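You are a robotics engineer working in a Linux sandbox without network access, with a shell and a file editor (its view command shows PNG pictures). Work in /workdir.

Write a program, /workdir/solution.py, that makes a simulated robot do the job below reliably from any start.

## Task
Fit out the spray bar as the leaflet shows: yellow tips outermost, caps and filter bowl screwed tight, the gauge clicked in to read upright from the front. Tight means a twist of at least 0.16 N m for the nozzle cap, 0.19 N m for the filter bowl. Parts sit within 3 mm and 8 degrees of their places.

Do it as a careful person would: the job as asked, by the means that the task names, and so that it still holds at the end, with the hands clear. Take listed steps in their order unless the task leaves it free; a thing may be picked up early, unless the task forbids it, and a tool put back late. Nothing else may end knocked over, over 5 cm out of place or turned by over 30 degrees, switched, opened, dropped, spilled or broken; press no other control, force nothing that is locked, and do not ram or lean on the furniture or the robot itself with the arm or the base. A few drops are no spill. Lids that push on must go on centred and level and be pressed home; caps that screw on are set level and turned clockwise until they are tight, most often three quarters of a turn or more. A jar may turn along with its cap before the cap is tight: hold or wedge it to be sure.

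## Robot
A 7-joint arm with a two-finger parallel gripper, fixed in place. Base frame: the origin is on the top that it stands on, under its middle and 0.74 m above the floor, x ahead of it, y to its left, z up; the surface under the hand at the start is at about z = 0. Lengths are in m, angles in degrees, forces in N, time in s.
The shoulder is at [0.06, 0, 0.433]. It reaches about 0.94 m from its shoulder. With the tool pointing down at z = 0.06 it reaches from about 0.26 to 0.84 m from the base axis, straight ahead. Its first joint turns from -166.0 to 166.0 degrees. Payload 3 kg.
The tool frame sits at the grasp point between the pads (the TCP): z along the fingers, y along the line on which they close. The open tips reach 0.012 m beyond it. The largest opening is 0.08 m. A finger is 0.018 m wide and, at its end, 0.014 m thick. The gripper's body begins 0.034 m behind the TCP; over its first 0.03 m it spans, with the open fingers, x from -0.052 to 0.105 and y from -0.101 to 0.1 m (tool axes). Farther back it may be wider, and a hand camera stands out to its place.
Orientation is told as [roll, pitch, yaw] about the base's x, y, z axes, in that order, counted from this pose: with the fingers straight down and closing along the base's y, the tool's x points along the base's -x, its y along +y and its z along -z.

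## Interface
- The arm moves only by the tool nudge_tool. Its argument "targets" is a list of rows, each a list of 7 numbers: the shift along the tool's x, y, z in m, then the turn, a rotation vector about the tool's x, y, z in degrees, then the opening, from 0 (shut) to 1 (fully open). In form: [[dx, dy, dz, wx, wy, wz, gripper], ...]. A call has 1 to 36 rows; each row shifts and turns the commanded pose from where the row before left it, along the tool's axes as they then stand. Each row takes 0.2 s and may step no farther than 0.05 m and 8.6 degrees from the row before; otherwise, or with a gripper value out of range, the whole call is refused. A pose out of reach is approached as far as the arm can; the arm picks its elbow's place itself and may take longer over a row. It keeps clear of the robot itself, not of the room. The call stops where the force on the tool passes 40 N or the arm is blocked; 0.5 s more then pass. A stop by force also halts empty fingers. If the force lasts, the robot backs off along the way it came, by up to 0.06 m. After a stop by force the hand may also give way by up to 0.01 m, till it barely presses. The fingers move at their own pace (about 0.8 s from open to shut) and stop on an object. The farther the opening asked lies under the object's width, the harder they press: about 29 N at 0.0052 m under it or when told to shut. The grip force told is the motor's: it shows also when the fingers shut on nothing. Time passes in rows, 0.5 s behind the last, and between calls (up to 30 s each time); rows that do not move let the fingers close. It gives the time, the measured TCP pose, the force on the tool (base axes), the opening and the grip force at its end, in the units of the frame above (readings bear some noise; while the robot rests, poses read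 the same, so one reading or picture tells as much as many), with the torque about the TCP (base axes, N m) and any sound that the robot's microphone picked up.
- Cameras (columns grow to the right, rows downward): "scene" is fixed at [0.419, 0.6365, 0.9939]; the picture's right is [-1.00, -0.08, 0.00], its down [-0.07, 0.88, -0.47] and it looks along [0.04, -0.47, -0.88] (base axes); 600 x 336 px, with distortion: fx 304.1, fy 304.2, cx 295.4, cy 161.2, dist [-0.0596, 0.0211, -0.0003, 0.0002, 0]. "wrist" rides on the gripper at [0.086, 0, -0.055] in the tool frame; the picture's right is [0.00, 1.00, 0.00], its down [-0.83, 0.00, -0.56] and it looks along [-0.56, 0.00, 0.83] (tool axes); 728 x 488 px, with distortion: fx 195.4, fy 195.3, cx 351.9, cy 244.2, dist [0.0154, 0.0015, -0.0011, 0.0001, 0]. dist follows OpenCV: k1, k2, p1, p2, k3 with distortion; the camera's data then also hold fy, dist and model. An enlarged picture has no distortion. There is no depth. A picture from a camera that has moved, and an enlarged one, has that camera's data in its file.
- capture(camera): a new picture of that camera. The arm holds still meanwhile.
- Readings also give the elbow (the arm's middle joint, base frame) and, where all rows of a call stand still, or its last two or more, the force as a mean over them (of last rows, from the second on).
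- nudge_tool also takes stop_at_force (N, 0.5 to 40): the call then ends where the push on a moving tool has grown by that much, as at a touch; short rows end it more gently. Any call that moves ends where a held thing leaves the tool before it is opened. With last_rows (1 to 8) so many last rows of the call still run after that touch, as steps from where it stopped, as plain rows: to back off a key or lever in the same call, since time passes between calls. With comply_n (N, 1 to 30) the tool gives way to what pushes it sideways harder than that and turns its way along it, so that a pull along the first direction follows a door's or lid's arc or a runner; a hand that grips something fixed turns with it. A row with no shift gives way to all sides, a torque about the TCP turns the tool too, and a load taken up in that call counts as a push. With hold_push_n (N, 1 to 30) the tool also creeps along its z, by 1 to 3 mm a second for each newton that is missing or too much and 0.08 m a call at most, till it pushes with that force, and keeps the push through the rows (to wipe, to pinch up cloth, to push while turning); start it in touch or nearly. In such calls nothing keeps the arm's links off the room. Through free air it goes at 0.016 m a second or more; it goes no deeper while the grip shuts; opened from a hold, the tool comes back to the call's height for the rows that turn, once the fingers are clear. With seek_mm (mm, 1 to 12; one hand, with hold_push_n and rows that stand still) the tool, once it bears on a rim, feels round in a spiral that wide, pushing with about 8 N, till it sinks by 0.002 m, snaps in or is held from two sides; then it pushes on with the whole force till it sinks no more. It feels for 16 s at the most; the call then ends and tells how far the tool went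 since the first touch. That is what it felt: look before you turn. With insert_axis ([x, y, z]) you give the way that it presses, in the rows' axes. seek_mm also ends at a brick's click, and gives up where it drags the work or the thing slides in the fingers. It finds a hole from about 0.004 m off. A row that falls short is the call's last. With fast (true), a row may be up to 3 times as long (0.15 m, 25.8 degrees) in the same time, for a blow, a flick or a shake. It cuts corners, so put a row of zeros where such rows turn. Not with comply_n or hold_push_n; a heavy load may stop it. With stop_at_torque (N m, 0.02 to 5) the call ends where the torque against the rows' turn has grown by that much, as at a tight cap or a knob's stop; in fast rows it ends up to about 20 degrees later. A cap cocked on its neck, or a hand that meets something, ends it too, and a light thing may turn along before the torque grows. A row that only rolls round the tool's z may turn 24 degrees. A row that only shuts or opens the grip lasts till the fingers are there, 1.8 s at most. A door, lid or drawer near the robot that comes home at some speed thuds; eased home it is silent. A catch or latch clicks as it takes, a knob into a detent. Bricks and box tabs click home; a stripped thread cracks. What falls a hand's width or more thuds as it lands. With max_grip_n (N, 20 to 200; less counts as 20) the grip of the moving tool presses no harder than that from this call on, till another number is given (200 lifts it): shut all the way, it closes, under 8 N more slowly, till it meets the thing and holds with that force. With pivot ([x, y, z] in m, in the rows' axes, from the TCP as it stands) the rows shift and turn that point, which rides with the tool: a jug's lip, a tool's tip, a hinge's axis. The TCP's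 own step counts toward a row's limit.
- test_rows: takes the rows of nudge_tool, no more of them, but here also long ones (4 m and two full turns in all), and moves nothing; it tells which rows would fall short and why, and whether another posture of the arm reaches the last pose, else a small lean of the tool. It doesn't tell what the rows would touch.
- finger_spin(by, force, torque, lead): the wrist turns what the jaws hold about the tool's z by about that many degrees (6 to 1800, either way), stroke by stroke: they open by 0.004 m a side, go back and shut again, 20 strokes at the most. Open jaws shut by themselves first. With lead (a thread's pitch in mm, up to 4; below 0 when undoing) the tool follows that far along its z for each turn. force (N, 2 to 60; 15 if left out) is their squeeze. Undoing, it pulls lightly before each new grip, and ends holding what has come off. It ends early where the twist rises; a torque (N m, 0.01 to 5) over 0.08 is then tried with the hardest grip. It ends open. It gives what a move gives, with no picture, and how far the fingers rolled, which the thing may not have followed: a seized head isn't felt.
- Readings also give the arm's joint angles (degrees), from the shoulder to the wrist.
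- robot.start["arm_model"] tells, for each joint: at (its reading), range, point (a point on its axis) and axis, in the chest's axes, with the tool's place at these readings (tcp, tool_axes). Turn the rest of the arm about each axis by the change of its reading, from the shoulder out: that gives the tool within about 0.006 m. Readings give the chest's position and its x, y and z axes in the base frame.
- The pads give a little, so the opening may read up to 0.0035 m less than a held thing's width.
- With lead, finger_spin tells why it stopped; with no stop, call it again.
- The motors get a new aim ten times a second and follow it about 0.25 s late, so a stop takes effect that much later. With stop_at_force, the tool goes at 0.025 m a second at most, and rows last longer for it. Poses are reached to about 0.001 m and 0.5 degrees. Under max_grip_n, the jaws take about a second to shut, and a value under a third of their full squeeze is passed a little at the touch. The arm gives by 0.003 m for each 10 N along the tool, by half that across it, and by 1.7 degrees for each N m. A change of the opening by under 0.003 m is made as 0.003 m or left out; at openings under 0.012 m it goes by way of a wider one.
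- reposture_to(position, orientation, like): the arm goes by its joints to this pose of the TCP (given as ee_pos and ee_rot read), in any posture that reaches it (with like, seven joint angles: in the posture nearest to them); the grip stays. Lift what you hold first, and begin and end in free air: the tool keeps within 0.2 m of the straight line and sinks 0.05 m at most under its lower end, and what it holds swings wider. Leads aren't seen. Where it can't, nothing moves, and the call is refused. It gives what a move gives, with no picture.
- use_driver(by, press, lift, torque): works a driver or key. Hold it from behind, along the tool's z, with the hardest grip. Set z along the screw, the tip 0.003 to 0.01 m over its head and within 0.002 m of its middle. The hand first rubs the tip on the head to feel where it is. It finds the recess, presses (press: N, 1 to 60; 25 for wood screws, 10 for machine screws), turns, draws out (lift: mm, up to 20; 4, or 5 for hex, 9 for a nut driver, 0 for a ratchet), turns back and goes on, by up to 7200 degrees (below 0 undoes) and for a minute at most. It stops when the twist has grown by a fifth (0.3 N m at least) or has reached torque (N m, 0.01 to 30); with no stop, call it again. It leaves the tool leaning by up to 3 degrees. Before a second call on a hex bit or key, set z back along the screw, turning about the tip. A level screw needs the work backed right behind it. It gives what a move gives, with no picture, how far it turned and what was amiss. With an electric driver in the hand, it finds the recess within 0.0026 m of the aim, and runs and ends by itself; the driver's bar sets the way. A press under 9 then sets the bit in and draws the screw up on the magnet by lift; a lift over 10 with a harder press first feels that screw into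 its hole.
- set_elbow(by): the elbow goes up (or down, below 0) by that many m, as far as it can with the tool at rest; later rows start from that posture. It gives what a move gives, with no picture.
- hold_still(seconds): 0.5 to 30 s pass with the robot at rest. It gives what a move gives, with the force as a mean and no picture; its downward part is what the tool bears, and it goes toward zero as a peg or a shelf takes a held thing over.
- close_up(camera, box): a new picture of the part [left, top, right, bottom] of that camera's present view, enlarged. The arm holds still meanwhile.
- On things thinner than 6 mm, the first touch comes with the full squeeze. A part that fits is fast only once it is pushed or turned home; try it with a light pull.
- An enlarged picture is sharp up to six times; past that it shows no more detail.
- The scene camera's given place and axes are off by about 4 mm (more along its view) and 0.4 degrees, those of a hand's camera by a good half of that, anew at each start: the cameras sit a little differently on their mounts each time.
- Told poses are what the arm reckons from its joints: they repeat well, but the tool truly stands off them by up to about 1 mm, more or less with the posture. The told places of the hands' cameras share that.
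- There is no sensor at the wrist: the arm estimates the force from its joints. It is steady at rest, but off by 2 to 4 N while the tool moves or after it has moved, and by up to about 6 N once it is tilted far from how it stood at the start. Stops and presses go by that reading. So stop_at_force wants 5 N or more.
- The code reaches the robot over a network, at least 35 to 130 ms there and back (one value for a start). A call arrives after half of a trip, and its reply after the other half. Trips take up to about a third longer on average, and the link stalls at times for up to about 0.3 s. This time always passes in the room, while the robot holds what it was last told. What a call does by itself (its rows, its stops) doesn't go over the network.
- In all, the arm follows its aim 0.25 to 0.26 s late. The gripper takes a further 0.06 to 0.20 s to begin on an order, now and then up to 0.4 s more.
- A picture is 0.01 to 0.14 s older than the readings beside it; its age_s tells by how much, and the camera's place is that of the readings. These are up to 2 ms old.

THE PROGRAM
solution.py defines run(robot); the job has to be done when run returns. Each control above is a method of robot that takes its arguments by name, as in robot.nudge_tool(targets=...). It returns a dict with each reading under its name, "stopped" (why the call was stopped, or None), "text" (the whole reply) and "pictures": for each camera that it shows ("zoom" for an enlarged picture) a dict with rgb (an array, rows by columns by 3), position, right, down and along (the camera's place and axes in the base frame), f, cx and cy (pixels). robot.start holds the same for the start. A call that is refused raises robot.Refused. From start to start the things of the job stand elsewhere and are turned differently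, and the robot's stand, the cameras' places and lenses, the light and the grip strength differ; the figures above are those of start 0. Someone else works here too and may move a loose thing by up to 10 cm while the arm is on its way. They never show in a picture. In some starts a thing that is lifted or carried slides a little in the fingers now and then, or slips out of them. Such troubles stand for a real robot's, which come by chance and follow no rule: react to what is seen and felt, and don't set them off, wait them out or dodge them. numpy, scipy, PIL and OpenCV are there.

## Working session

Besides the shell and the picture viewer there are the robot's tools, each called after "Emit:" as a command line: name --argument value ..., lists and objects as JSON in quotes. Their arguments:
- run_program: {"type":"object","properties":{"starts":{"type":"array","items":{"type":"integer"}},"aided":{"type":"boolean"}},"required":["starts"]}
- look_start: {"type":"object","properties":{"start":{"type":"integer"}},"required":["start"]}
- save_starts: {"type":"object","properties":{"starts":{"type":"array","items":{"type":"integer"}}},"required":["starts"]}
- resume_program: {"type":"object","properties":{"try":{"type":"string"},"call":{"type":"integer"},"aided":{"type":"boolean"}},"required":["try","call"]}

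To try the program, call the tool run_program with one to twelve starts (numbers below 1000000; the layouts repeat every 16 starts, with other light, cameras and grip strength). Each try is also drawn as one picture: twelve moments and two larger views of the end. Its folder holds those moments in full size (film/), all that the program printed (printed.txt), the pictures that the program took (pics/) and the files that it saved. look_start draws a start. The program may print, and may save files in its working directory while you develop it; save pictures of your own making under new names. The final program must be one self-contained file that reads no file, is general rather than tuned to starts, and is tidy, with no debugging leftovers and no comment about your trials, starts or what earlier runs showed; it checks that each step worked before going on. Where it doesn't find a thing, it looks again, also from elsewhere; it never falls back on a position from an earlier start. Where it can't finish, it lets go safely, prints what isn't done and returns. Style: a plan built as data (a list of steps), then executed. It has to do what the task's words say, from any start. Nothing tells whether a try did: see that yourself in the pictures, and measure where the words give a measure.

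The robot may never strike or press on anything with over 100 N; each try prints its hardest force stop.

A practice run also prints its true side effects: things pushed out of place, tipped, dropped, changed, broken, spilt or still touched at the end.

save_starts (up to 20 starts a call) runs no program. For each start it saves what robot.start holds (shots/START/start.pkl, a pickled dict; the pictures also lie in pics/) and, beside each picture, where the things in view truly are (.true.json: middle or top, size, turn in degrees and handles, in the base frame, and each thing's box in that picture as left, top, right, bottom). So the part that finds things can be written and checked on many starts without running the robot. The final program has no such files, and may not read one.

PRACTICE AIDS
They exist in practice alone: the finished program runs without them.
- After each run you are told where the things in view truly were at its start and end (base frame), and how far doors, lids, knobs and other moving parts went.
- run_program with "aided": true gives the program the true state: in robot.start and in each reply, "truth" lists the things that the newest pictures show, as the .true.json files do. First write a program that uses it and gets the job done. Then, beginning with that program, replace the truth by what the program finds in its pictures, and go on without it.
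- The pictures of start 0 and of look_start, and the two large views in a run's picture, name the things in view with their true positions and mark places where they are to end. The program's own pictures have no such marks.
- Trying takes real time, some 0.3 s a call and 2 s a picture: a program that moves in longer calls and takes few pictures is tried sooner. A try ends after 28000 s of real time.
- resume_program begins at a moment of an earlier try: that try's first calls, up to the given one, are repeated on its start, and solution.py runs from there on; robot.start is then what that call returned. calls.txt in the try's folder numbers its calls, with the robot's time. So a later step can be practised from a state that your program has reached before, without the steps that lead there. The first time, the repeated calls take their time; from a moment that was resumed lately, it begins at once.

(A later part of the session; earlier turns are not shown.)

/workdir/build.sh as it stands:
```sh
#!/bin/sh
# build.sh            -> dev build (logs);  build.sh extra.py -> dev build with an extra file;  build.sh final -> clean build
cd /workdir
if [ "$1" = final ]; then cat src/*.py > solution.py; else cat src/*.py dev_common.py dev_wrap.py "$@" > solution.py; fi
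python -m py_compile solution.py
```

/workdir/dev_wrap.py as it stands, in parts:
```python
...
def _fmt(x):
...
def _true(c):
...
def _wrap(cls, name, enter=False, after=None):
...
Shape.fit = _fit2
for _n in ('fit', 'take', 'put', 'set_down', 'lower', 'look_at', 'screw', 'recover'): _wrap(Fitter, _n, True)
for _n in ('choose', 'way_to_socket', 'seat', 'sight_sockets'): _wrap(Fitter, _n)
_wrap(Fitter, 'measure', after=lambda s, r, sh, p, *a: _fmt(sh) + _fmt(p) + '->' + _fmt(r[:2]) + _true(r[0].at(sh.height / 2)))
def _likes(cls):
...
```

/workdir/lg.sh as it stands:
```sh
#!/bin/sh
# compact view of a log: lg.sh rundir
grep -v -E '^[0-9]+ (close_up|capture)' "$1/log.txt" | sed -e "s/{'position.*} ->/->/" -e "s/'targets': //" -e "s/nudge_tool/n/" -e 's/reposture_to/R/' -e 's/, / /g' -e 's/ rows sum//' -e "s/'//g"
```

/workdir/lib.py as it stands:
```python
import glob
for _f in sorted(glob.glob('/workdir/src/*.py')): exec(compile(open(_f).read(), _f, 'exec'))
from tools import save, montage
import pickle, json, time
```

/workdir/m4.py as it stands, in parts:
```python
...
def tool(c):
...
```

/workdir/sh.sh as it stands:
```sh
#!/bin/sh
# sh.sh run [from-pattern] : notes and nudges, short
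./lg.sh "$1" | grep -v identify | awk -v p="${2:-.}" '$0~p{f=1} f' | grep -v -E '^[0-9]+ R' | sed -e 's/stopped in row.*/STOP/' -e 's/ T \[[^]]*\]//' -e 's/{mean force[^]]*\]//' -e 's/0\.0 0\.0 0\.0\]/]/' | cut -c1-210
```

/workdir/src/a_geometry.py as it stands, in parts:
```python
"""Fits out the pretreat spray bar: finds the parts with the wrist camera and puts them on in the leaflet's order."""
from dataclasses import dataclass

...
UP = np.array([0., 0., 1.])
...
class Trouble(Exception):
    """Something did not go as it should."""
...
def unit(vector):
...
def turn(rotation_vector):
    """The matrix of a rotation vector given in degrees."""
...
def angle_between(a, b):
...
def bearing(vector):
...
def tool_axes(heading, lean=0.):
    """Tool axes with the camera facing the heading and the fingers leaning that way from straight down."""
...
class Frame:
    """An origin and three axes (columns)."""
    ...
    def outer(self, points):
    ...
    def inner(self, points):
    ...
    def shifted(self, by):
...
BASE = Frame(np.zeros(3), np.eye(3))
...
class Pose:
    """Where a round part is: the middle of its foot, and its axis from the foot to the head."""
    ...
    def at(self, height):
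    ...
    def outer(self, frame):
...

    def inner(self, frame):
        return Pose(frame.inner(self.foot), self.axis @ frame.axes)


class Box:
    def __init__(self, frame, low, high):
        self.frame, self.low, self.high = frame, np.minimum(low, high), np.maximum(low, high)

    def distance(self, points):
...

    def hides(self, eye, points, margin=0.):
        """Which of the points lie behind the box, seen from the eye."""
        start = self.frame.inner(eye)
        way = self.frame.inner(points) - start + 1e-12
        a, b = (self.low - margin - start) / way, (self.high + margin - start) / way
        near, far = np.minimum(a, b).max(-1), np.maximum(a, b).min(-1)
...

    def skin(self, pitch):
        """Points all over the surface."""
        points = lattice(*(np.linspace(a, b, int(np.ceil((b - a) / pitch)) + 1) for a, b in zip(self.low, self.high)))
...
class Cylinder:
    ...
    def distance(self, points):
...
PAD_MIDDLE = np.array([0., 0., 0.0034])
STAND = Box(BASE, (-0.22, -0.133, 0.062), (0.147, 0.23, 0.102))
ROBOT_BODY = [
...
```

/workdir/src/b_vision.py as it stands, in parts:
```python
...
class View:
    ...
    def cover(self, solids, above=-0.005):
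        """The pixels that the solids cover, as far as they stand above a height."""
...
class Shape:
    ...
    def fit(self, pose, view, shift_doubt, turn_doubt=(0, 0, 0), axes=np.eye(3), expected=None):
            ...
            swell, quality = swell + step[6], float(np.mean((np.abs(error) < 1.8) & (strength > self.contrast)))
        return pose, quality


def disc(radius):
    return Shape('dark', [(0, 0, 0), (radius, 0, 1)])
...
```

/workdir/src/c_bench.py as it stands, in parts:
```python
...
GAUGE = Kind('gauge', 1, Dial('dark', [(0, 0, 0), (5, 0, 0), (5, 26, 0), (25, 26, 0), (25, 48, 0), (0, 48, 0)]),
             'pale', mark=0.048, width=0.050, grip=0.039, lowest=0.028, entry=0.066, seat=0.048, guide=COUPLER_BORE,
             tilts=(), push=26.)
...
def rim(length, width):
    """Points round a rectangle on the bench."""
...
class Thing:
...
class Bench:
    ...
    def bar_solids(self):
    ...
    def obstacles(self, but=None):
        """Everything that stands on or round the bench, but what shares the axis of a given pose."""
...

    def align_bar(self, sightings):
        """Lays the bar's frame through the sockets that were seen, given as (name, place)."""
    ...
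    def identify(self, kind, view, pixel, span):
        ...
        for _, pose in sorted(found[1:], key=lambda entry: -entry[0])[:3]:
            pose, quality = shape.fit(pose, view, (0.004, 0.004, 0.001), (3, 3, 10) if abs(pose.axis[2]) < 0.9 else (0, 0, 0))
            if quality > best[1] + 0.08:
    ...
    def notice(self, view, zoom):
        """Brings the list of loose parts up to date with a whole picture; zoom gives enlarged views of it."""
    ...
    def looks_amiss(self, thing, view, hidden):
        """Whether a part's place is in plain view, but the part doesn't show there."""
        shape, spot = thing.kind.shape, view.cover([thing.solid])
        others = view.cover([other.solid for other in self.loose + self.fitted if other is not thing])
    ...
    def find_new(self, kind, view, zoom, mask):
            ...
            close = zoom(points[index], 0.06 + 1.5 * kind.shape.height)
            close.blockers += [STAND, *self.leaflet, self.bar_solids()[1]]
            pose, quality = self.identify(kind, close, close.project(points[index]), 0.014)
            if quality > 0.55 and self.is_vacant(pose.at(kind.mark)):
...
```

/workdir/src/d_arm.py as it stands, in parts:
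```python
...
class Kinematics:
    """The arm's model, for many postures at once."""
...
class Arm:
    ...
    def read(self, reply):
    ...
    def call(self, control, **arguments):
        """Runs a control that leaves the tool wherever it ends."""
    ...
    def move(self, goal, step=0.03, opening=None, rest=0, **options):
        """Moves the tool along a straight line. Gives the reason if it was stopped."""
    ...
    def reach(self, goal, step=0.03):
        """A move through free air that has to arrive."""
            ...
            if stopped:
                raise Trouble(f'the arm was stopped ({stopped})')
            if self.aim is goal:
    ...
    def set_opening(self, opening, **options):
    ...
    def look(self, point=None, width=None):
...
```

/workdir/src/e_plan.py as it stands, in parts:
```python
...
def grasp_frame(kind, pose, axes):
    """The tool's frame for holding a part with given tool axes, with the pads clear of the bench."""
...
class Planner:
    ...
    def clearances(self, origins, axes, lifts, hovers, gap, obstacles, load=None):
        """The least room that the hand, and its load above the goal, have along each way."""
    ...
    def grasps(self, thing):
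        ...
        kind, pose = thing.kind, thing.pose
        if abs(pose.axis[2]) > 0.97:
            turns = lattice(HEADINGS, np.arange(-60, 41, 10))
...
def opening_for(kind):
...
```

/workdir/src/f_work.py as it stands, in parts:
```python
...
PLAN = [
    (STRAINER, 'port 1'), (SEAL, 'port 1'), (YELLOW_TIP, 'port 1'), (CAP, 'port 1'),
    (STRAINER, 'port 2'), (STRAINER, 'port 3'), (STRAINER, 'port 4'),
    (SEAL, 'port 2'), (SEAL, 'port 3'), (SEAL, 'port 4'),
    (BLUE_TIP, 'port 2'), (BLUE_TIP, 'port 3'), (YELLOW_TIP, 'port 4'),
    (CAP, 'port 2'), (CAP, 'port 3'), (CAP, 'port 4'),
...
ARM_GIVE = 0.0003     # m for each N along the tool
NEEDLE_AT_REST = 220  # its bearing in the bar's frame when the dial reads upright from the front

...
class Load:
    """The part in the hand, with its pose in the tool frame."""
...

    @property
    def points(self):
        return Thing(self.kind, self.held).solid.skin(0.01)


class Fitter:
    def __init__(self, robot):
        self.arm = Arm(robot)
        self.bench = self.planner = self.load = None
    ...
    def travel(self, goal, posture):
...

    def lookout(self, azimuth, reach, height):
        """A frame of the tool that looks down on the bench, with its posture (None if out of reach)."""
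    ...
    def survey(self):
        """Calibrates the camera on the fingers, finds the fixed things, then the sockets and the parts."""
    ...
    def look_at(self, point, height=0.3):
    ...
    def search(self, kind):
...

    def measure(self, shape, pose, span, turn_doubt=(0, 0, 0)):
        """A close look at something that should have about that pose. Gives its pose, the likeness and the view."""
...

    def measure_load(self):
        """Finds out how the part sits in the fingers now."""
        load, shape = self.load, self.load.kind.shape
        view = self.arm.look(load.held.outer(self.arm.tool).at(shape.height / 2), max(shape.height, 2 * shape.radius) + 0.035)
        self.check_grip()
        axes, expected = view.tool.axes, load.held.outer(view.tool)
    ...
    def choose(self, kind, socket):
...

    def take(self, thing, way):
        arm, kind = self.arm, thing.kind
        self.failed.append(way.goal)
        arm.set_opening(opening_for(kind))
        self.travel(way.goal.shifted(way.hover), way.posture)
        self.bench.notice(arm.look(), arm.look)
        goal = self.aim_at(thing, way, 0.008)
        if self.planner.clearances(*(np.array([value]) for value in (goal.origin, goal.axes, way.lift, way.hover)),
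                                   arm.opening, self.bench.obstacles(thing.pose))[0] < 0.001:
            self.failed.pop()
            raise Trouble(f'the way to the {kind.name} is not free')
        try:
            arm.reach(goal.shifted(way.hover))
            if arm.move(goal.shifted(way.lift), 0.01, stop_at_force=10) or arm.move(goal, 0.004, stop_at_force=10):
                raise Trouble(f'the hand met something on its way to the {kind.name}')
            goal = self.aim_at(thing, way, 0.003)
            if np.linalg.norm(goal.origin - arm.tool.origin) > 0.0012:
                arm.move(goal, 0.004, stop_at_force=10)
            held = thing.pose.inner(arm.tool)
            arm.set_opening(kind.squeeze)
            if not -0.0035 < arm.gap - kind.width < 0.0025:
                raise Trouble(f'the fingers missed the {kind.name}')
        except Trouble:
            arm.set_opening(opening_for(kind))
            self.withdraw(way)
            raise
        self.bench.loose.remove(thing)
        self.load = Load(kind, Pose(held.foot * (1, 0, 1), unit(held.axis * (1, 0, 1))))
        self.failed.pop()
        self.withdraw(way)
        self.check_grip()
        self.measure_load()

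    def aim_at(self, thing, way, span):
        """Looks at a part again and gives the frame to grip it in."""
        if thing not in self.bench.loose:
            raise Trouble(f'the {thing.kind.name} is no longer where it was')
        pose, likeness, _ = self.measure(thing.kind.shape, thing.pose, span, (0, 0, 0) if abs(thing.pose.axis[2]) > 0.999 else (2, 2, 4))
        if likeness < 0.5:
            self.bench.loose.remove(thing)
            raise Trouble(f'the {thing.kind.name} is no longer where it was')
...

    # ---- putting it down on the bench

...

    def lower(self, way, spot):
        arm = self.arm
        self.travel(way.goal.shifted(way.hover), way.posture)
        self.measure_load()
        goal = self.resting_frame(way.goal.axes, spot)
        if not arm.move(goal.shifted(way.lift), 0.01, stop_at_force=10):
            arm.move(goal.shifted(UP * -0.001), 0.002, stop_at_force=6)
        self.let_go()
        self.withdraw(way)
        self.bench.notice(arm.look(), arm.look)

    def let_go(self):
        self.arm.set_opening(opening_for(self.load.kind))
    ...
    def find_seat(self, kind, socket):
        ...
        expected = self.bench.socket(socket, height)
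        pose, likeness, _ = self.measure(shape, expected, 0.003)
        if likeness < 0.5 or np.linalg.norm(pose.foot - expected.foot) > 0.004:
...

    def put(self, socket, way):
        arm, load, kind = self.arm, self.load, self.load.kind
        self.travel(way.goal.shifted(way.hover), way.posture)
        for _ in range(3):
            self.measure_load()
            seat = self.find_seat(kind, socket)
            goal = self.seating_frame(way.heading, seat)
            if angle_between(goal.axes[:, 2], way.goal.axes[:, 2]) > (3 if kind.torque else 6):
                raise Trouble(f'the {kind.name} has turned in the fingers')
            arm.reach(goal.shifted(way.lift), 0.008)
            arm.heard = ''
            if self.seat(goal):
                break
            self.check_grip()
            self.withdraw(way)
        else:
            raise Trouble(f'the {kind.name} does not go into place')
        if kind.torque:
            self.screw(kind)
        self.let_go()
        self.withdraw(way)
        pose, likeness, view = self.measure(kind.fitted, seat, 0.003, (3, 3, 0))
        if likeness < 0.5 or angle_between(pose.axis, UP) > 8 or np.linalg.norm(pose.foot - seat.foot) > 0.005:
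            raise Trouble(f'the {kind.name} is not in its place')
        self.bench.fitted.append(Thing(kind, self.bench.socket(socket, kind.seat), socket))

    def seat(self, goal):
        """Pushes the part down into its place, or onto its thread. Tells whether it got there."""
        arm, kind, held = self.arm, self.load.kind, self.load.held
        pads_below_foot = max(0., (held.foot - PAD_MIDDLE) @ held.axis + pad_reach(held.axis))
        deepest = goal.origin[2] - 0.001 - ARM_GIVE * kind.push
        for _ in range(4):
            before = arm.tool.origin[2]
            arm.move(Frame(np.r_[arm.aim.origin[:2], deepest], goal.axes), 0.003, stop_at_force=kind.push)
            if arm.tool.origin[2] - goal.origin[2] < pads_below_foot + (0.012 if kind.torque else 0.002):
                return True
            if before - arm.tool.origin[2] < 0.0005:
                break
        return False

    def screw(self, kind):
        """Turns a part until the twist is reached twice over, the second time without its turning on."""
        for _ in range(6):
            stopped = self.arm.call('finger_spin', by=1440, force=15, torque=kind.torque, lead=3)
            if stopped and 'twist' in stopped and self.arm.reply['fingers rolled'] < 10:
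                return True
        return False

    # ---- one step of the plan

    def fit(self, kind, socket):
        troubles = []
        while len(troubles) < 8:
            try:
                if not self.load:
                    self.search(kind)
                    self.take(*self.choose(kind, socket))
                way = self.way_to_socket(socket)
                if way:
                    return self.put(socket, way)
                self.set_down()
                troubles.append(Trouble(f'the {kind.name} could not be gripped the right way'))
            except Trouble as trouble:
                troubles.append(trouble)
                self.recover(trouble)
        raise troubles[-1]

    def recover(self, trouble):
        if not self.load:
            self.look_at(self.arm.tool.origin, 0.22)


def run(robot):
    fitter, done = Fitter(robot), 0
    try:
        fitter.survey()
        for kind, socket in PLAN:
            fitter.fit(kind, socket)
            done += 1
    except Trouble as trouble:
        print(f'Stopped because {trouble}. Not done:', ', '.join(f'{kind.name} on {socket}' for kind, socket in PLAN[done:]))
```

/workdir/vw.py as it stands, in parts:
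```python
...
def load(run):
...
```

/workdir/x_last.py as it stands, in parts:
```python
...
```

```bash
cd /workdir && grep -E '^(24[4-8]) ' runs/020_start0/log.txt | cut -c1-700; cat runs/020_start0/printed.txt | tail -5; python vw.py runs/020_start0 237 242 260 265 308 313 317 -s; ./sh.sh runs/020_start0 'fit .filter bowl' | head -70 | cut -c1-200
```

```text
244 nudge_tool {'targets': '1 rows sum [0.0, 0.0, 0.0, 0.0, 0.0, 0.0] g 0.0'} -> 293.7 [0.3029, 0.3238, 0.045] [-0.2, -0.1, 50.0] F [-1.1, 3.4, 1.8] T [-0.34, -0.14, 0.0] gap 0.0424 28.9   {'mean force': [-1.0, 3.31, 1.67]} 
245 nudge_tool {'targets': '1 rows sum [0.0, 0.0, -2.5, 0.0, 0.0, 0.0] g 0.0'} -> 294.5 [0.3028, 0.3235, 0.0474] [-0.2, -0.1, 50.0] F [-0.5, 3.6, 1.1] T [-0.33, -0.05, 0.01] gap 0.0424 28.7    
246 nudge_tool {'targets': '4 rows sum [0.0, 0.0, -68.2, 0.0, 0.0, 0.0] g 0.0'} -> 295.8 [0.303, 0.3235, 0.1157] [0.2, -0.1, 49.9] F [-2.5, 1.6, 0.2] T [-0.12, -0.21, 0.05] gap 0.0315 0.0 stopped in row 4: the held thing left the tool; the commanded pose is now the measured one ['stopped in row 4: the held thing left the tool; the commanded pose is now the measured one'] {'stopped in row 4': 'the held thing left the tool; the commanded pose is now the measured one'} 
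247 reposture_to {'position': [0.498, 0.209, 0.175], 'orientation': [-0.024, -0.567, 23.31], 'like': [25.186, 18.178, 0.234, 140.227, -0.325, 21.022, 2.43]} -> 297.7 [0.4985, 0.208, 0.1745] [0.3, -0.7, 23.3] F [-3.4, 1.8, -0.2] T [-0.09, -0.27, -0.01] gap 0.0 22.2    [24.8, 18.2, 0.5, 140.3, 0.2, 20.8, 1.8]
248 reposture_to {'position': [0.498, 0.208, 0.22], 'orientation': [-0.0, 15.0, 25.369], 'like': [25.346, 16.438, -0.006, 129.114, 0.004, 49.441, -0.002]} -> 299.5 [0.4987, 0.2081, 0.22] [0.2, 15.1, 25.6] F [-1.4, 0.4, -1.3] T [0.02, -0.19, 0.09] gap 0.0 22.3    [24.5, 16.5, 0.8, 129.0, -0.1, 49.6, -0.2]
Stopped because the filter bowl could not be gripped the right way. Not done: filter bowl on neck
  # > fit (filter bowl neck)
  # choose (filter bowl neck) -> (filter bowlP[375.7 90.3 25.8]ax[-0.985 -0.135 -0.108] Way(at [334.9 84.8 24.5] h8 l24 hov[0.0 0.0 59.0] c2.23 q[109.0 54.0 -49.0 161.0 153.0 35.0 -86.0])) 
  # > take (filter bowlP[375.7 90.3 25.8]ax[-0.985 -0.135 -0.108] Way(at [334.9 84.8 24.5] h8 l24 hov[0.0 0.0 59.0] c2.23 q[109.0 54.0 -49.0 161.0 153.0 35.0 -86.0]))
154 n {1 [0.0 0.0 0.0 ] g 57.8} -> 171.4 [0.5367 0.1 0.125] [0.3 0.3 9.6] F [-2.4 2.7 -1.2] gap 0.058 0.1   } 
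  # notice 4 4 2 2 4 0 0 1
  # measure SpaleP[375.7 90.3 25.8]ax[-0.985 -0.135 -0.108]->(P[373.9 86.4 24.9]ax[-0.992 -0.086 -0.096] 0.429) TRUE bowl d[3.3 3.2 1.1] tilt 93 yaw 11.0
  # !! TROUBLE in take the filter bowl is no longer where it was
  # > recover (the filter bowl is no longer where it was)
  # > look_at ([0.335 0.084 0.084] 0.22)
164 n {1 [0.0 0.0 0.0 ] g 80.0} -> 188.7 [0.4045 0.1057 0.2204] [0.2 15.0 17.1] F [-1.3 2.7 -0.7] gap 0.0798 0.1   } 
  # notice 4 4 2 2 4 0 0 1
  # choose (filter bowl neck) -> (filter bowlP[319.5 81.1 24.4]ax[0.98 0.197 -0.04] Way(at [359.2 89.1 26.2] h191 l8 hov[0.0 0.0 58.0] c2.09 q[15.0 23.0 2.0 161.0 1.0 4.0 -176.0])) 
  # > take (filter bowlP[319.5 81.1 24.4]ax[0.98 0.197 -0.04] Way(at [359.2 89.1 26.2] h191 l8 hov[0.0 0.0 58.0] c2.09 q[15.0 23.0 2.0 161.0 1.0 4.0 -176.0]))
169 n {1 [0.0 0.0 0.0 ] g 57.8} -> 193.3 [0.4045 0.1057 0.2204] [0.2 15.0 17.1] F [-1.3 2.7 -0.7] gap 0.058 0.1   } 
  # notice 4 4 2 2 4 0 0 1
  # measure SpaleP[319.5 81.1 24.4]ax[0.98 0.197 -0.04]->(P[319.0 79.7 24.8]ax[0.98 0.198 -0.025] 0.936) TRUE bowl d[-1.9 1.3 -1.0] tilt 93 yaw 11.0
175 n {1 [-0.9 1.3 -0.8 -0.0 0.0 -0.0] g 57.8} -> 202.0 [0.3582 0.0876 0.0856] [0.0 -8.1 -168.6] F [-1.5 3.1 0.9] gap 0.058 0.0    
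176 n {6 [7.5 0.0 53.4 ] g 57.8 stop_at_force: 10} -> 204.8 [0.3588 0.0877 0.0309] [0.0 -8.2 -168.6] F [0.0 1.8 1.0] gap 0.058 0.1    
177 n {1 [0.6 0.0 4.0 ] g 57.8 stop_at_force: 10} -> 205.7 [0.3595 0.0878 0.0278] [0.0 -8.1 -168.6] F [0.1 1.8 1.1] gap 0.058 0.1    
  # measure SpaleP[319.0 79.7 24.8]ax[0.98 0.198 -0.025]->(P[320.1 80.1 25.0]ax[0.979 0.2 -0.041] 0.902) TRUE bowl d[-3.0 0.8 -0.8] tilt 93 yaw 11.0
180 n {1 [1.2 -0.2 0.2 -0.0 0.0 -0.1] g 57.8 stop_at_force: 10} -> 207.9 [0.3602 0.0876 0.0267] [0.0 -8.1 -168.6] F [0.0 1.7 1.8] gap 0.058 0.0    
181 n {1 [0.0 0.0 0.0 ] g 0.0} -> 209.4 [0.3602 0.0876 0.0267] [0.0 -8.1 -168.6] F [-0.1 1.7 1.8] gap 0.0421 28.8   } 
182 n {1 [-0.5 0.0 -3.4 ] g 0.0} -> 210.2 [0.3598 0.0878 0.03] [0.0 -8.1 -168.6] F [0.2 2.0 0.2] gap 0.0421 28.8    
183 n {3 [-7.5 0.0 -53.4 ] g 0.0} -> 211.5 [0.3594 0.0879 0.0838] [0.0 -8.2 -168.6] F [-0.1 1.9 -1.0] gap 0.0421 29.2    
  # measure_load like 1.00 d[-0.4 1.1 -0.2] P[-40.1 -0.7 7.5]ax[0.994 0.016 -0.105] lean -84.0 tilt 92.1 TRUE bowl d[-2.1 -1.0 -0.9] tilt 93 yaw 28.0
  # way_to_socket (neck) -> None 
  # > set_down ()
  # > lower (Way(at [293.3 292.3 26.6] h50 l6 hov[0.0 0.0 72.0] c0.00 q[52.0 25.0 -0.0 159.0 -0.0 -10.0 2.0]) [0.3 0.3 0.0])
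  # measure_load like 0.75 d[0.2 0.5 0.3] P[-40.1 -0.7 7.5]ax[0.994 0.016 -0.105] lean -84.0 tilt 89.9 TRUE bowl d[1.2 1.0 -1.2] tilt 90 yaw -43.0
190 n {7 [6.9 0.0 65.6 ] g 0.0 stop_at_force: 10} -> 223.7 [0.2934 0.2919 0.0323] [0.0 -5.9 50.2] F [-3.2 0.5 0.3] gap 0.0421 28.9    
191 n {4 [0.7 0.0 7.0 ] g 0.0 stop_at_force: 6} -> 225.2 [0.2941 0.2918 0.028] [0.1 -5.9 50.1] F [-2.8 1.9 1.3] gap 0.0421 28.9 STOP
192 n {1 [0.0 0.0 0.0 ] g 57.8} -> 226.5 [0.2941 0.2918 0.0279] [0.0 -5.9 50.1] F [-2.7 2.1 0.7] gap 0.058 0.1   } 
193 n {1 [-0.5 0.0 -4.6 ] g 57.8} -> 227.4 [0.2937 0.2919 0.0328] [0.1 -5.9 50.1] F [-1.4 2.4 0.0] gap 0.058 0.0    
194 n {4 [-6.8 0.1 -65.7 ] g 57.8} -> 228.8 [0.294 0.2915 0.0987] [0.1 -5.9 50.1] F [-0.8 2.8 -1.5] gap 0.058 0.0    
  # notice 4 4 2 2 4 0 0 1
  # choose (filter bowl neck) -> (filter bowlP[322.2 321.7 25.0]ax[-0.658 -0.751 -0.044] Way(at [294.8 290.4 26.2] h49 l28 hov[0.0 0.0 58.0] c1.93 q[-20.0 47.0 49.0 150.0 -149.0 34.0 112.0])) 
  # > take (filter bowlP[322.2 321.7 25.0]ax[-0.658 -0.751 -0.044] Way(at [294.8 290.4 26.2] h49 l28 hov[0.0 0.0 58.0] c1.93 q[-20.0 47.0 49.0 150.0 -149.0 34.0 112.0]))
199 n {1 [0.0 0.0 0.0 ] g 57.8} -> 233.6 [0.2941 0.2917 0.0985] [0.1 -5.9 50.1] F [-0.9 2.8 -1.4] gap 0.058 0.1   } 
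  # notice 4 4 2 2 4 0 0 1
  # measure SpaleP[322.2 321.7 25.0]ax[-0.658 -0.751 -0.044]->(P[317.6 320.3 24.9]ax[-0.656 -0.753 -0.046] 0.955) TRUE none
206 n {1 [3.6 2.4 -1.8 -0.1 -0.0 -0.1] g 57.8} -> 243.1 [0.2907 0.2891 0.0839] [-0.2 -27.9 48.8] F [-0.8 1.7 0.8] gap 0.058 0.0    
207 n {6 [25.2 0.0 47.3 ] g 57.8 stop_at_force: 10} -> 245.9 [0.2899 0.2889 0.0298] [-0.1 -28.0 48.9] F [-1.1 2.7 2.4] gap 0.058 0.1    
208 n {1 [1.9 0.0 3.5 ] g 57.8 stop_at_force: 10} -> 246.8 [0.2908 0.2887 0.0261] [-0.1 -28.0 48.8] F [-1.9 2.5 1.2] gap 0.058 0.0    
  # measure SpaleP[317.6 320.3 24.9]ax[-0.656 -0.753 -0.046]->(P[318.8 321.2 24.1]ax[-0.665 -0.746 -0.039] 0.549) TRUE none
211 n {1 [-1.0 0.2 1.1 0.3 0.0 0.6] g 57.8 stop_at_force: 10} -> 248.9 [0.2915 0.29 0.0261] [-0.1 -28.0 48.3] F [-1.8 2.2 0.8] gap 0.058 0.0    
212 n {1 [0.0 0.0 0.0 ] g 0.0} -> 250.7 [0.2915 0.2899 0.0261] [-0.1 -28.0 48.3] F [-1.7 2.0 0.9] gap 0.0421 29.1   } 
213 n {1 [-2.2 0.0 -4.1 ] g 0.0} -> 251.5 [0.2916 0.2898 0.03] [-0.1 -28.0 48.3] F [-1.9 2.4 -0.3] gap 0.0421 28.7    
214 n {3 [-25.2 0.0 -47.3 ] g 0.0} -> 252.8 [0.291 0.2894 0.0837] [-0.1 -28.0 48.3] F [-1.4 2.4 -2.4] gap 0.0421 28.5    
  # measure_load like 0.66 d[-0.1 0.5 0.1] P[-35.7 0.0 21.2]ax[0.9 -0.0 -0.435] lean -64.2 tilt 92.2 TRUE none
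  # way_to_socket (neck) -> None 
  # > set_down ()
  # > lower (Way(at [301.7 322.0 43.5] h50 l-59 hov[0.0 0.0 72.0] c0.02 q[52.0 45.0 1.0 107.0 2.0 87.0 1.0]) [0.3 0.32 0.0])
  # measure_load like 1.00 d[-0.2 0.3 0.4] P[-35.7 0.0 21.2]ax[0.9 -0.0 -0.435] lean -64.2 tilt 5.0 TRUE none
222 n {7 [-56.7 0.0 33.8 ] g 0.0 stop_at_force: 10} -> 266.8 [0.3018 0.3217 0.0501] [-0.3 59.2 49.8] F [0.0 2.1 -0.7] gap 0.0421 28.9    
223 n {4 [-6.0 0.0 3.6 ] g 0.0 stop_at_force: 6} -> 268.6 [0.3023 0.3219 0.044] [-0.2 59.2 49.8] F [-0.7 1.4 1.1] gap 0.0421 28.7 STOP
224 n {1 [0.0 0.0 0.0 ] g 57.8} -> 269.6 [0.3023 0.3219 0.0439] [-0.2 59.2 49.8] F [-0.5 1.6 0.4] gap 0.058 0.1   } 
225 n {1 [4.8 -0.0 -2.8 ] g 57.8} -> 270.4 [0.3023 0.3218 0.0496] [-0.2 59.2 49.8] F [-0.5 1.7 -0.8] gap 0.058 0.0    
226 n {4 [56.7 -0.1 -33.8 ] g 57.8} -> 271.9 [0.3019 0.3215 0.1157] [-0.2 59.2 49.8] F [1.2 2.4 -2.3] gap 0.058 0.0    
  # notice 4 4 2 2 4 0 0 1
  # choose (filter bowl neck) -> (filter bowlP[303.1 323.8 -0.2] Way(at [303.1 323.8 43.2] h50 l-0 hov[0.0 0.0 72.0] c0.01 q[53.0 22.0 -0.0 152.0 0.0 6.0 3.0])) 2.5s
  # > take (filter bowlP[303.1 323.8 -0.2] Way(at [303.1 323.8 43.2] h50 l-0 hov[0.0 0.0 72.0] c0.01 q[53.0 22.0 -0.0 152.0 0.0 6.0 3.0]))
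231 n {1 [0.0 0.0 0.0 ] g 57.8} -> 278.0 [0.3021 0.3216 0.1155] [-0.2 59.2 49.8] F [1.2 2.5 -2.3] gap 0.058 0.0   } 
  # notice 4 4 2 2 4 0 0 1
  # measure SpaleP[303.1 323.8 -0.2]->(P[302.8 323.6 2.0] 1) TRUE none
238 n {1 [0.3 0.1 -2.2 ] g 57.8} -> 285.2 [0.3032 0.3233 0.1176] [-0.1 -0.1 50.0] F [-0.2 2.0 -0.6] gap 0.058 0.0    
239 n {7 [0.0 0.0 68.2 ] g 57.8 stop_at_force: 10} -> 288.6 [0.303 0.3234 0.0496] [-0.2 -0.1 50.0] F [-1.7 3.1 2.1] gap 0.058 0.2    
240 n {2 [0.0 0.0 4.0 ] g 57.8 stop_at_force: 10} -> 289.6 [0.3028 0.3231 0.0457] [-0.2 -0.1 50.0] F [-0.5 3.8 2.0] gap 0.058 0.1    
  # measure SpaleP[302.8 323.6 2.0]->(P[302.7 323.8 1.3] 0.974) TRUE none
243 n {1 [-0.1 0.3 0.6 ] g 57.8 stop_at_force: 10} -> 291.8 [0.3028 0.3241 0.0448] [-0.2 -0.1 50.0] F [-1.0 3.5 2.1] gap 0.058 0.0    
244 n {1 [0.0 0.0 0.0 ] g 0.0} -> 293.7 [0.3029 0.3238 0.045] [-0.2 -0.1 50.0] F [-1.1 3.4 1.8] gap 0.0424 28.9   } 
```

View /workdir/v/a.png

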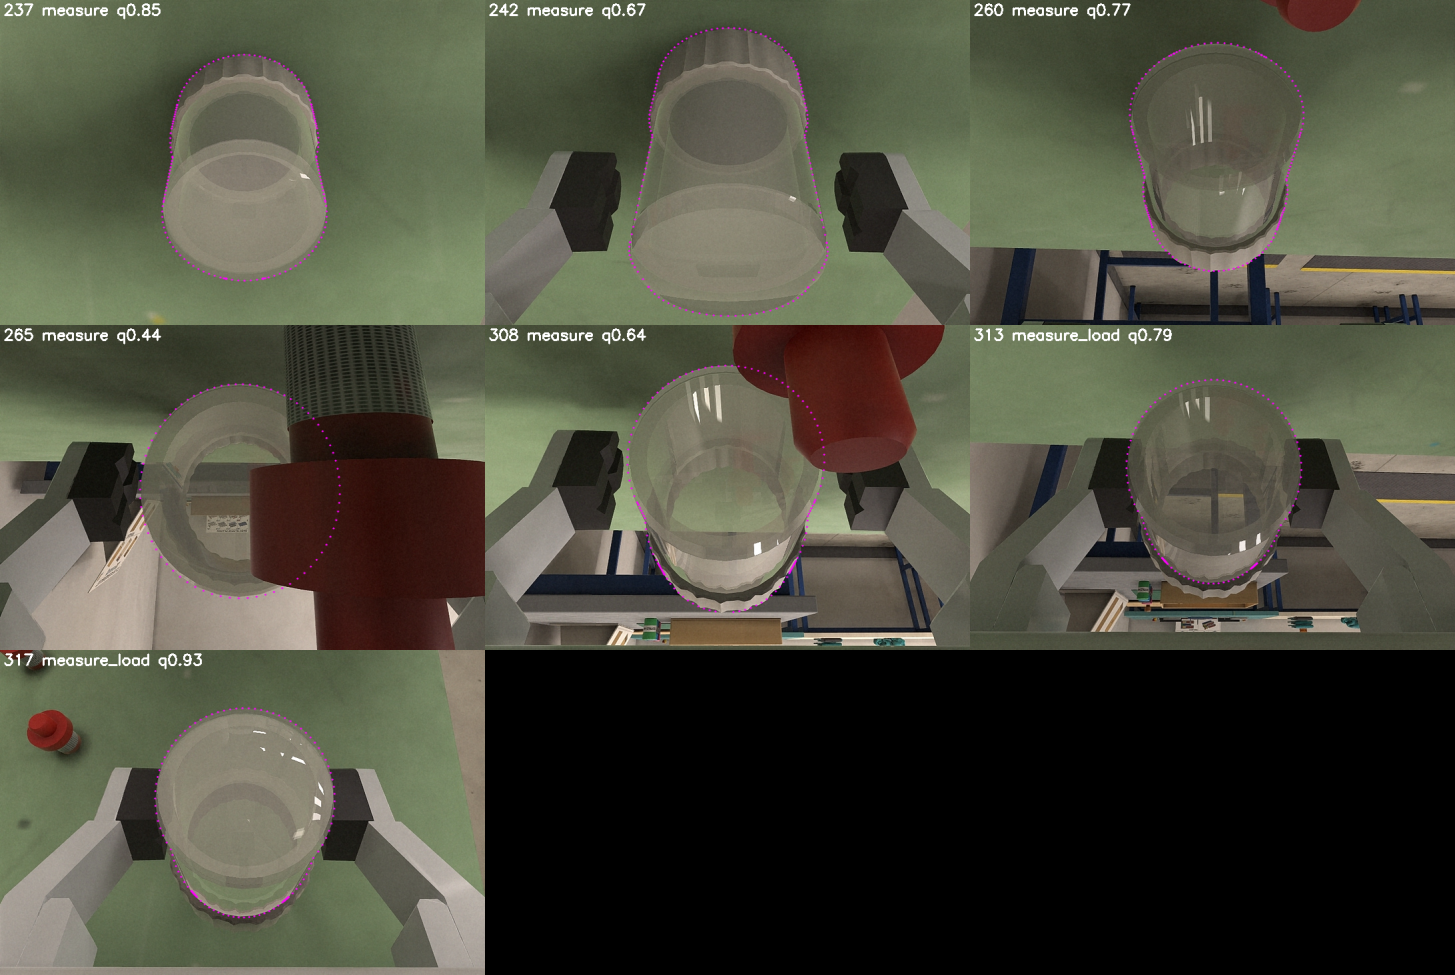

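```bash
cd /workdir && cp -r src src_bak1 && python - <<'E'
import re
def sub(path, old, new, n=1):
    s=open(path).read(); assert s.count(old)>=1, (path, old); 
    assert n!=1 or s.count(old)==1, (path, old, s.count(old))
    open(path,'w').write(s.replace(old,new))
A,B,C,D,E,F=[f'src/{x}.py' for x in 'a_geometry b_vision c_bench d_arm e_plan f_work'.split()]
sub(A,'''    def skin(self, pitch):
        """Points all over the mantle."""''','''    def hides(self, eye, points, margin=0.):
        return self.distance(np.linspace(eye, points, 60)).min(0) < margin

    def skin(self, pitch):
        """Points all over the mantle."""''')
sub(A,'''    def inner(self, frame):
        return Pose(frame.inner(self.foot), self.axis @ frame.axes)
''','''    def inner(self, frame):
        return Pose(frame.inner(self.foot), self.axis @ frame.axes)

    @property
    def is_lying(self):
        return abs(self.axis[2]) < 0.9
''')
sub(A,"STAND = Box(BASE, (-0.22, -0.133, 0.062), (0.147, 0.23, 0.102))","STAND = Box(BASE, (-0.22, -0.132, 0.062), (0.145, 0.222, 0.102))")
sub(B,'''def disc(radius):''','''    def locate(self, pose, view, span, turn_doubt=(0, 0, 0)):
        """The pose within a span of the given one that fits a view, and the likeness there."""
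        pose, _ = self.fit(self.search(pose, view, span)[0], view, (0.003, 0.003, 0.0015), turn_doubt)
        return pose, self.likeness(pose, view)


def disc(radius):''')
s=open(B).read().replace("        return pose, quality\n\n\n    def locate","        return pose, quality\n\n    def locate"); open(B,'w').write(s)
sub(C,'''    def align_bar(self, sightings):''','''    def screens(self, eye, point, radius, but=None):
        """What may stand in the way of a look at a ball round a point."""
        return [solid for solid in self.obstacles(but) if solid.hides(eye, point[None], radius)]

    def align_bar(self, sightings):''')
sub(C,'''            close.blockers += [STAND, *self.leaflet, self.bar_solids()[1]]
''','''            close.blockers += self.screens(close.camera.origin, points[index], kind.shape.height)
''')
sub(C,'''    @property
    def solid(self):
        return Cylinder(self.pose, self.kind.shape.radius, self.kind.shape.height)
''','''    @property
    def solid(self):
        return Cylinder(self.pose, self.kind.shape.radius, self.kind.shape.height)

    @property
    def shape(self):
        return self.kind.fitted if self.socket else self.kind.shape
''')
sub(C,"shape, spot = thing.kind.shape, view.cover([thing.solid])","shape, spot = thing.shape, view.cover([thing.solid])")
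sub(C,"""(3, 3, 10) if abs(pose.axis[2]) < 0.9 else (0, 0, 0))""","""(3, 3, 10) if pose.is_lying else (0, 0, 0))""")
sub(E,"if abs(pose.axis[2]) > 0.97:","if not pose.is_lying:")
sub(D,'''self.robot, self.model, self.heard = robot, Kinematics(robot.start), \'\'''','''self.robot, self.model = robot, Kinematics(robot.start)
        self.heard, self.lost_hold = '', False''')
sub(D,'''        return reply['stopped']
''','''        self.lost_hold |= 'left the tool' in str(reply['stopped'])
        return reply['stopped']
''')
sub(D,'''            if stopped:
                raise Trouble(f'the arm was stopped ({stopped})')
            if self.aim is goal:''','''            if stopped and 'left the tool' not in stopped:
                raise Trouble(f'the arm was stopped ({stopped})')
            if self.aim is goal:''')
E
python - <<'E'
s=open('/workdir/src/f_work.py').read()
a=s.index("    def measure(self, shape, pose, span"); b=s.index("    def measure_load(self):")
s=s[:a]+'''    def look_closely(self, shape, pose, span):
        """An enlarged view of something that should lie within a span of that pose."""
        middle, size = pose.at(shape.height / 2), max(shape.height, 2 * shape.radius)
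        view = self.arm.look(middle, size + 0.02 + 2 * span)
        view.blockers += self.bench.screens(view.camera.origin, middle, 0.7 * size + span, pose)
        return view

    def measure(self, shape, pose, span, turn_doubt=(0, 0, 0)):
        return shape.locate(pose, self.look_closely(shape, pose, span), span, turn_doubt)

    # ---- the part in the hand

    def is_holding(self):
        kind = self.load.kind
        return not self.arm.lost_hold and self.arm.gap > kind.width - (0.0011 if kind.squeeze else 0.004)

    def check_grip(self):
        if self.load and not self.is_holding():
            raise Trouble(f'the {self.load.kind.name} slipped out of the fingers')

'''+s[b:]
s=s.replace('''        view = self.arm.look(load.held.outer(self.arm.tool).at(shape.height / 2), max(shape.height, 2 * shape.radius) + 0.035)
''','''        view = self.arm.look(load.held.outer(self.arm.tool).at(shape.height / 2), max(shape.height, 2 * shape.radius) + 0.035)
''')
a=s.index("    def take(self, thing, way):"); b=s.index("    # ---- putting it down on the bench")
s=s[:a]+'''    def take(self, thing, way):
        arm, kind = self.arm, thing.kind
        arm.set_opening(opening_for(kind))
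        self.failed.append(way.goal)
        with self.visit(way):
            self.bench.notice(arm.look(), arm.look)
            goal = self.aim_at(thing, way, 0.008)
            if self.planner.clearances(*(np.array([value]) for value in (goal.origin, goal.axes, way.lift, way.hover)),
                                       arm.opening, self.bench.obstacles(thing.pose))[0] < 0.001:
                raise Trouble(f'the way to the {kind.name} is not free')
            arm.reach(goal.shifted(way.hover))
            if arm.move(goal.shifted(way.lift), 0.01, stop_at_force=10) or arm.move(goal, 0.004, stop_at_force=10):
                raise Trouble(f'the hand met something on its way to the {kind.name}')
            goal = self.aim_at(thing, way, 0.003)
            if np.linalg.norm(goal.origin - arm.tool.origin) > 0.0012:
                arm.move(goal, 0.004, stop_at_force=10)
            self.close_on(thing)
        self.failed.pop()
        self.measure_load()

    def aim_at(self, thing, way, span):
        """Looks at a part again and gives the frame to grip it in."""
        kind, shape = thing.kind, thing.shape
        if thing not in self.bench.loose:
            raise Trouble(f'the {kind.name} is no longer where it was')
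        view = self.look_closely(shape, thing.pose, span)
        pose, likeness = shape.locate(thing.pose, view, span, (0, 0, 0) if abs(thing.pose.axis[2]) > 0.999 else (2, 2, 4))
        if likeness < 0.5:
            self.bench.loose.remove(thing)
            raise Trouble(f'the {kind.name} is no longer where it was')
        thing.pose, axes = pose, way.goal.axes
        if pose.is_lying:
            axes = turn(UP * ((bearing(pose.axis) - way.heading + 90) % 180 - 90)) @ axes
        return grasp_frame(kind, pose, axes)

    def close_on(self, thing):
        arm, kind = self.arm, thing.kind
        held = thing.pose.inner(arm.tool)
        arm.set_opening(kind.squeeze)
        arm.lost_hold = False
        self.bench.loose.remove(thing)
        self.load = Load(kind, Pose(held.foot * (1, 0, 1), unit(held.axis * (1, 0, 1))))
        if not self.is_holding() or arm.gap > 2 * kind.shape.radius + 0.002:
            self.let_go()
            raise Trouble(f'the fingers missed the {kind.name}')

'''+s[b:]
s=s.replace('''    def lookout(self, azimuth''','''    @contextmanager
    def visit(self, way):
        """Goes to the top of a way, and back there afterwards from wherever on it the hand is."""
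        self.travel(way.goal.shifted(way.hover), way.posture)
        try:
            yield
        finally:
            self.withdraw(way)

    def withdraw(self, way):
        start = self.arm.aim
        above = start.origin[2] - way.goal.origin[2]
        if above < way.lift[2]:
            self.arm.reach(start.shifted(UP * (way.lift[2] - above)), 0.008)
        share = (way.hover[2] - max(above, way.lift[2])) / (way.hover[2] - way.lift[2])
        if share > 0.05:
            self.arm.reach(self.arm.aim.shifted((way.hover - way.lift) * share), 0.02)

    def lookout(self, azimuth''')
a=s.index("    def lower(self, way, spot):"); b=s.index("    def let_go(self):")
s=s[:a]+'''    def lower(self, way, spot):
        arm = self.arm
        with self.visit(way):
            self.measure_load()
            goal = self.resting_frame(way.goal.axes, spot)
            if not arm.move(goal.shifted(way.lift), 0.01, stop_at_force=10):
                arm.move(goal.shifted(UP * -0.001), 0.002, stop_at_force=6)
            self.let_go()
        self.bench.notice(arm.look(), arm.look)

'''+s[b:]
s=s.replace("pose, likeness, _ = self.measure(shape, expected, 0.003)","pose, likeness = self.measure(shape, expected, 0.003)")
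a=s.index("    def put(self, socket, way):"); b=s.index("    def seat(self, goal):")
s=s[:a]+'''    def put(self, socket, way):
        arm, kind = self.arm, self.load.kind
        with self.visit(way):
            self.measure_load()
            seat = self.find_seat(kind, socket)
            goal = self.seating_frame(way.heading, seat)
            if angle_between(goal.axes[:, 2], way.goal.axes[:, 2]) > (3 if kind.torque else 6):
                raise Trouble(f'the {kind.name} has turned in the fingers')
            arm.reach(goal.shifted(way.lift), 0.008)
            self.check_grip()
            arm.heard = ''
            if not self.seat(goal):
                raise Trouble(f'the {kind.name} does not go into place')
            if kind.torque:
                self.screw(kind)
            self.let_go()
        if kind is GAUGE and 'snap' not in arm.heard:
            self.press_home(seat, way)
        self.check_seat(kind, socket, seat)

    def check_seat(self, kind, socket, seat):
        """Looks at a part that was put on. One that isn't in its place counts as loose again."""
        pose, likeness = self.measure(kind.fitted, seat, 0.003, (3, 3, 0))
        off = pose.foot - seat.foot
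        if likeness < 0.5 or angle_between(pose.axis, UP) > 8 or np.hypot(*off[:2]) > 0.005 or abs(off[2]) > 0.003:
            self.bench.loose += [Thing(kind, pose, socket)] * (likeness >= 0.5)
            raise Trouble(f'the {kind.name} is not in its place')
        self.bench.fitted.append(Thing(kind, self.bench.socket(socket, kind.seat), socket))

    def press_home(self, seat, way):
        """Presses the gauge in with the fingertips on its rim."""
        arm = self.arm
        over = Frame(seat.at(GAUGE.shape.height + FINGER_TIPS), tool_axes(way.heading))
        arm.reach(over.shifted(UP * 0.02))
        arm.set_opening(0.034)
        arm.move(over.shifted(UP * -0.012), 0.003, stop_at_force=34)
        arm.reach(over.shifted(UP * 0.02))
        arm.set_opening(opening_for(GAUGE))

'''+s[b:]
a=s.index("    def screw(self, kind):")
s=s[:a]+'''    def screw(self, kind):
        """Turns a part until the twist is reached twice over, the second time without its turning on."""
        for _ in range(6):
            stopped = self.arm.call('finger_spin', by=1440, force=15, torque=kind.torque, lead=THREAD_LEAD)
            if stopped and 'twist' in stopped and self.arm.reply['fingers rolled'] < 10:
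                return True
        return False

    # ---- one step of the plan

    def fit(self, kind, socket):
        trouble = Trouble(f'the {kind.name} could not be gripped the right way')
        for _ in range(16):
            try:
                if not self.load:
                    self.search(kind)
                    self.take(*self.choose(kind, socket))
                way = self.way_to_socket(socket)
                if way:
                    return self.put(socket, way)
                self.set_down()
            except Trouble as latest:
                trouble = latest
                self.recover()
        raise trouble

    def recover(self):
        """Lets things come to rest and, with an empty hand, looks at what lies under it."""
        self.arm.call('hold_still', seconds=2.)
        if self.load and not self.is_holding():
            self.load = None
        if not self.load:
            self.look_at(self.arm.tool.origin, 0.22)

    def retire(self):
        """Puts down whatever the hand still holds and takes the hand up, clear of the bench."""
        with suppress(Trouble):
            if self.load and self.is_holding():
                self.set_down()
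            self.load = None
            if self.planner:
                self.travel(*self.lookout(bearing(self.arm.tool.origin), 0.36, 0.36))


def run(robot):
    fitter, done = Fitter(robot), 0
    try:
        fitter.survey()
        for kind, socket in PLAN:
            fitter.fit(kind, socket)
            done += 1
    except Trouble as trouble:
        print(f'Stopped because {trouble}. Not done:', ', '.join(f'{kind.name} on {socket}' for kind, socket in PLAN[done:]))
    fitter.retire()
'''
s=s.replace("NEEDLE_AT_REST = 220 ","FINGER_TIPS = 0.012   # m beyond the TCP\nTHREAD_LEAD = 3       # mm for each turn\nNEEDLE_AT_REST = 220 ")
open('/workdir/src/f_work.py','w').write(s)
p='/workdir/src/a_geometry.py'; s=open(p).read().replace("from dataclasses import","from contextlib import contextmanager, suppress\nfrom dataclasses import"); open(p,'w').write(s)
p='/workdir/dev_wrap.py'; s=open(p).read()
s=s.replace("""_wrap(Fitter, 'measure', after=lambda s, r, sh, p, *a: _fmt(sh) + _fmt(p) + '->' + _fmt(r[:2]) + _true(r[0].at(sh.height / 2)))""",
"""_wrap(Shape, 'locate', after=lambda sh, r, p, *a: _fmt(sh) + _fmt(p) + '->' + _fmt(r[:2]) + _true(r[0].at(sh.height / 2)))""")
s=s.replace("'screw', 'recover')","'screw', 'recover', 'press_home', 'retire', 'search')")
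open(p,'w').write(s)
E
echo 'PLAN[:] = PLAN[-3:]' > x_last.py; ./build.sh x_last.py
```

```text
(no output)
```

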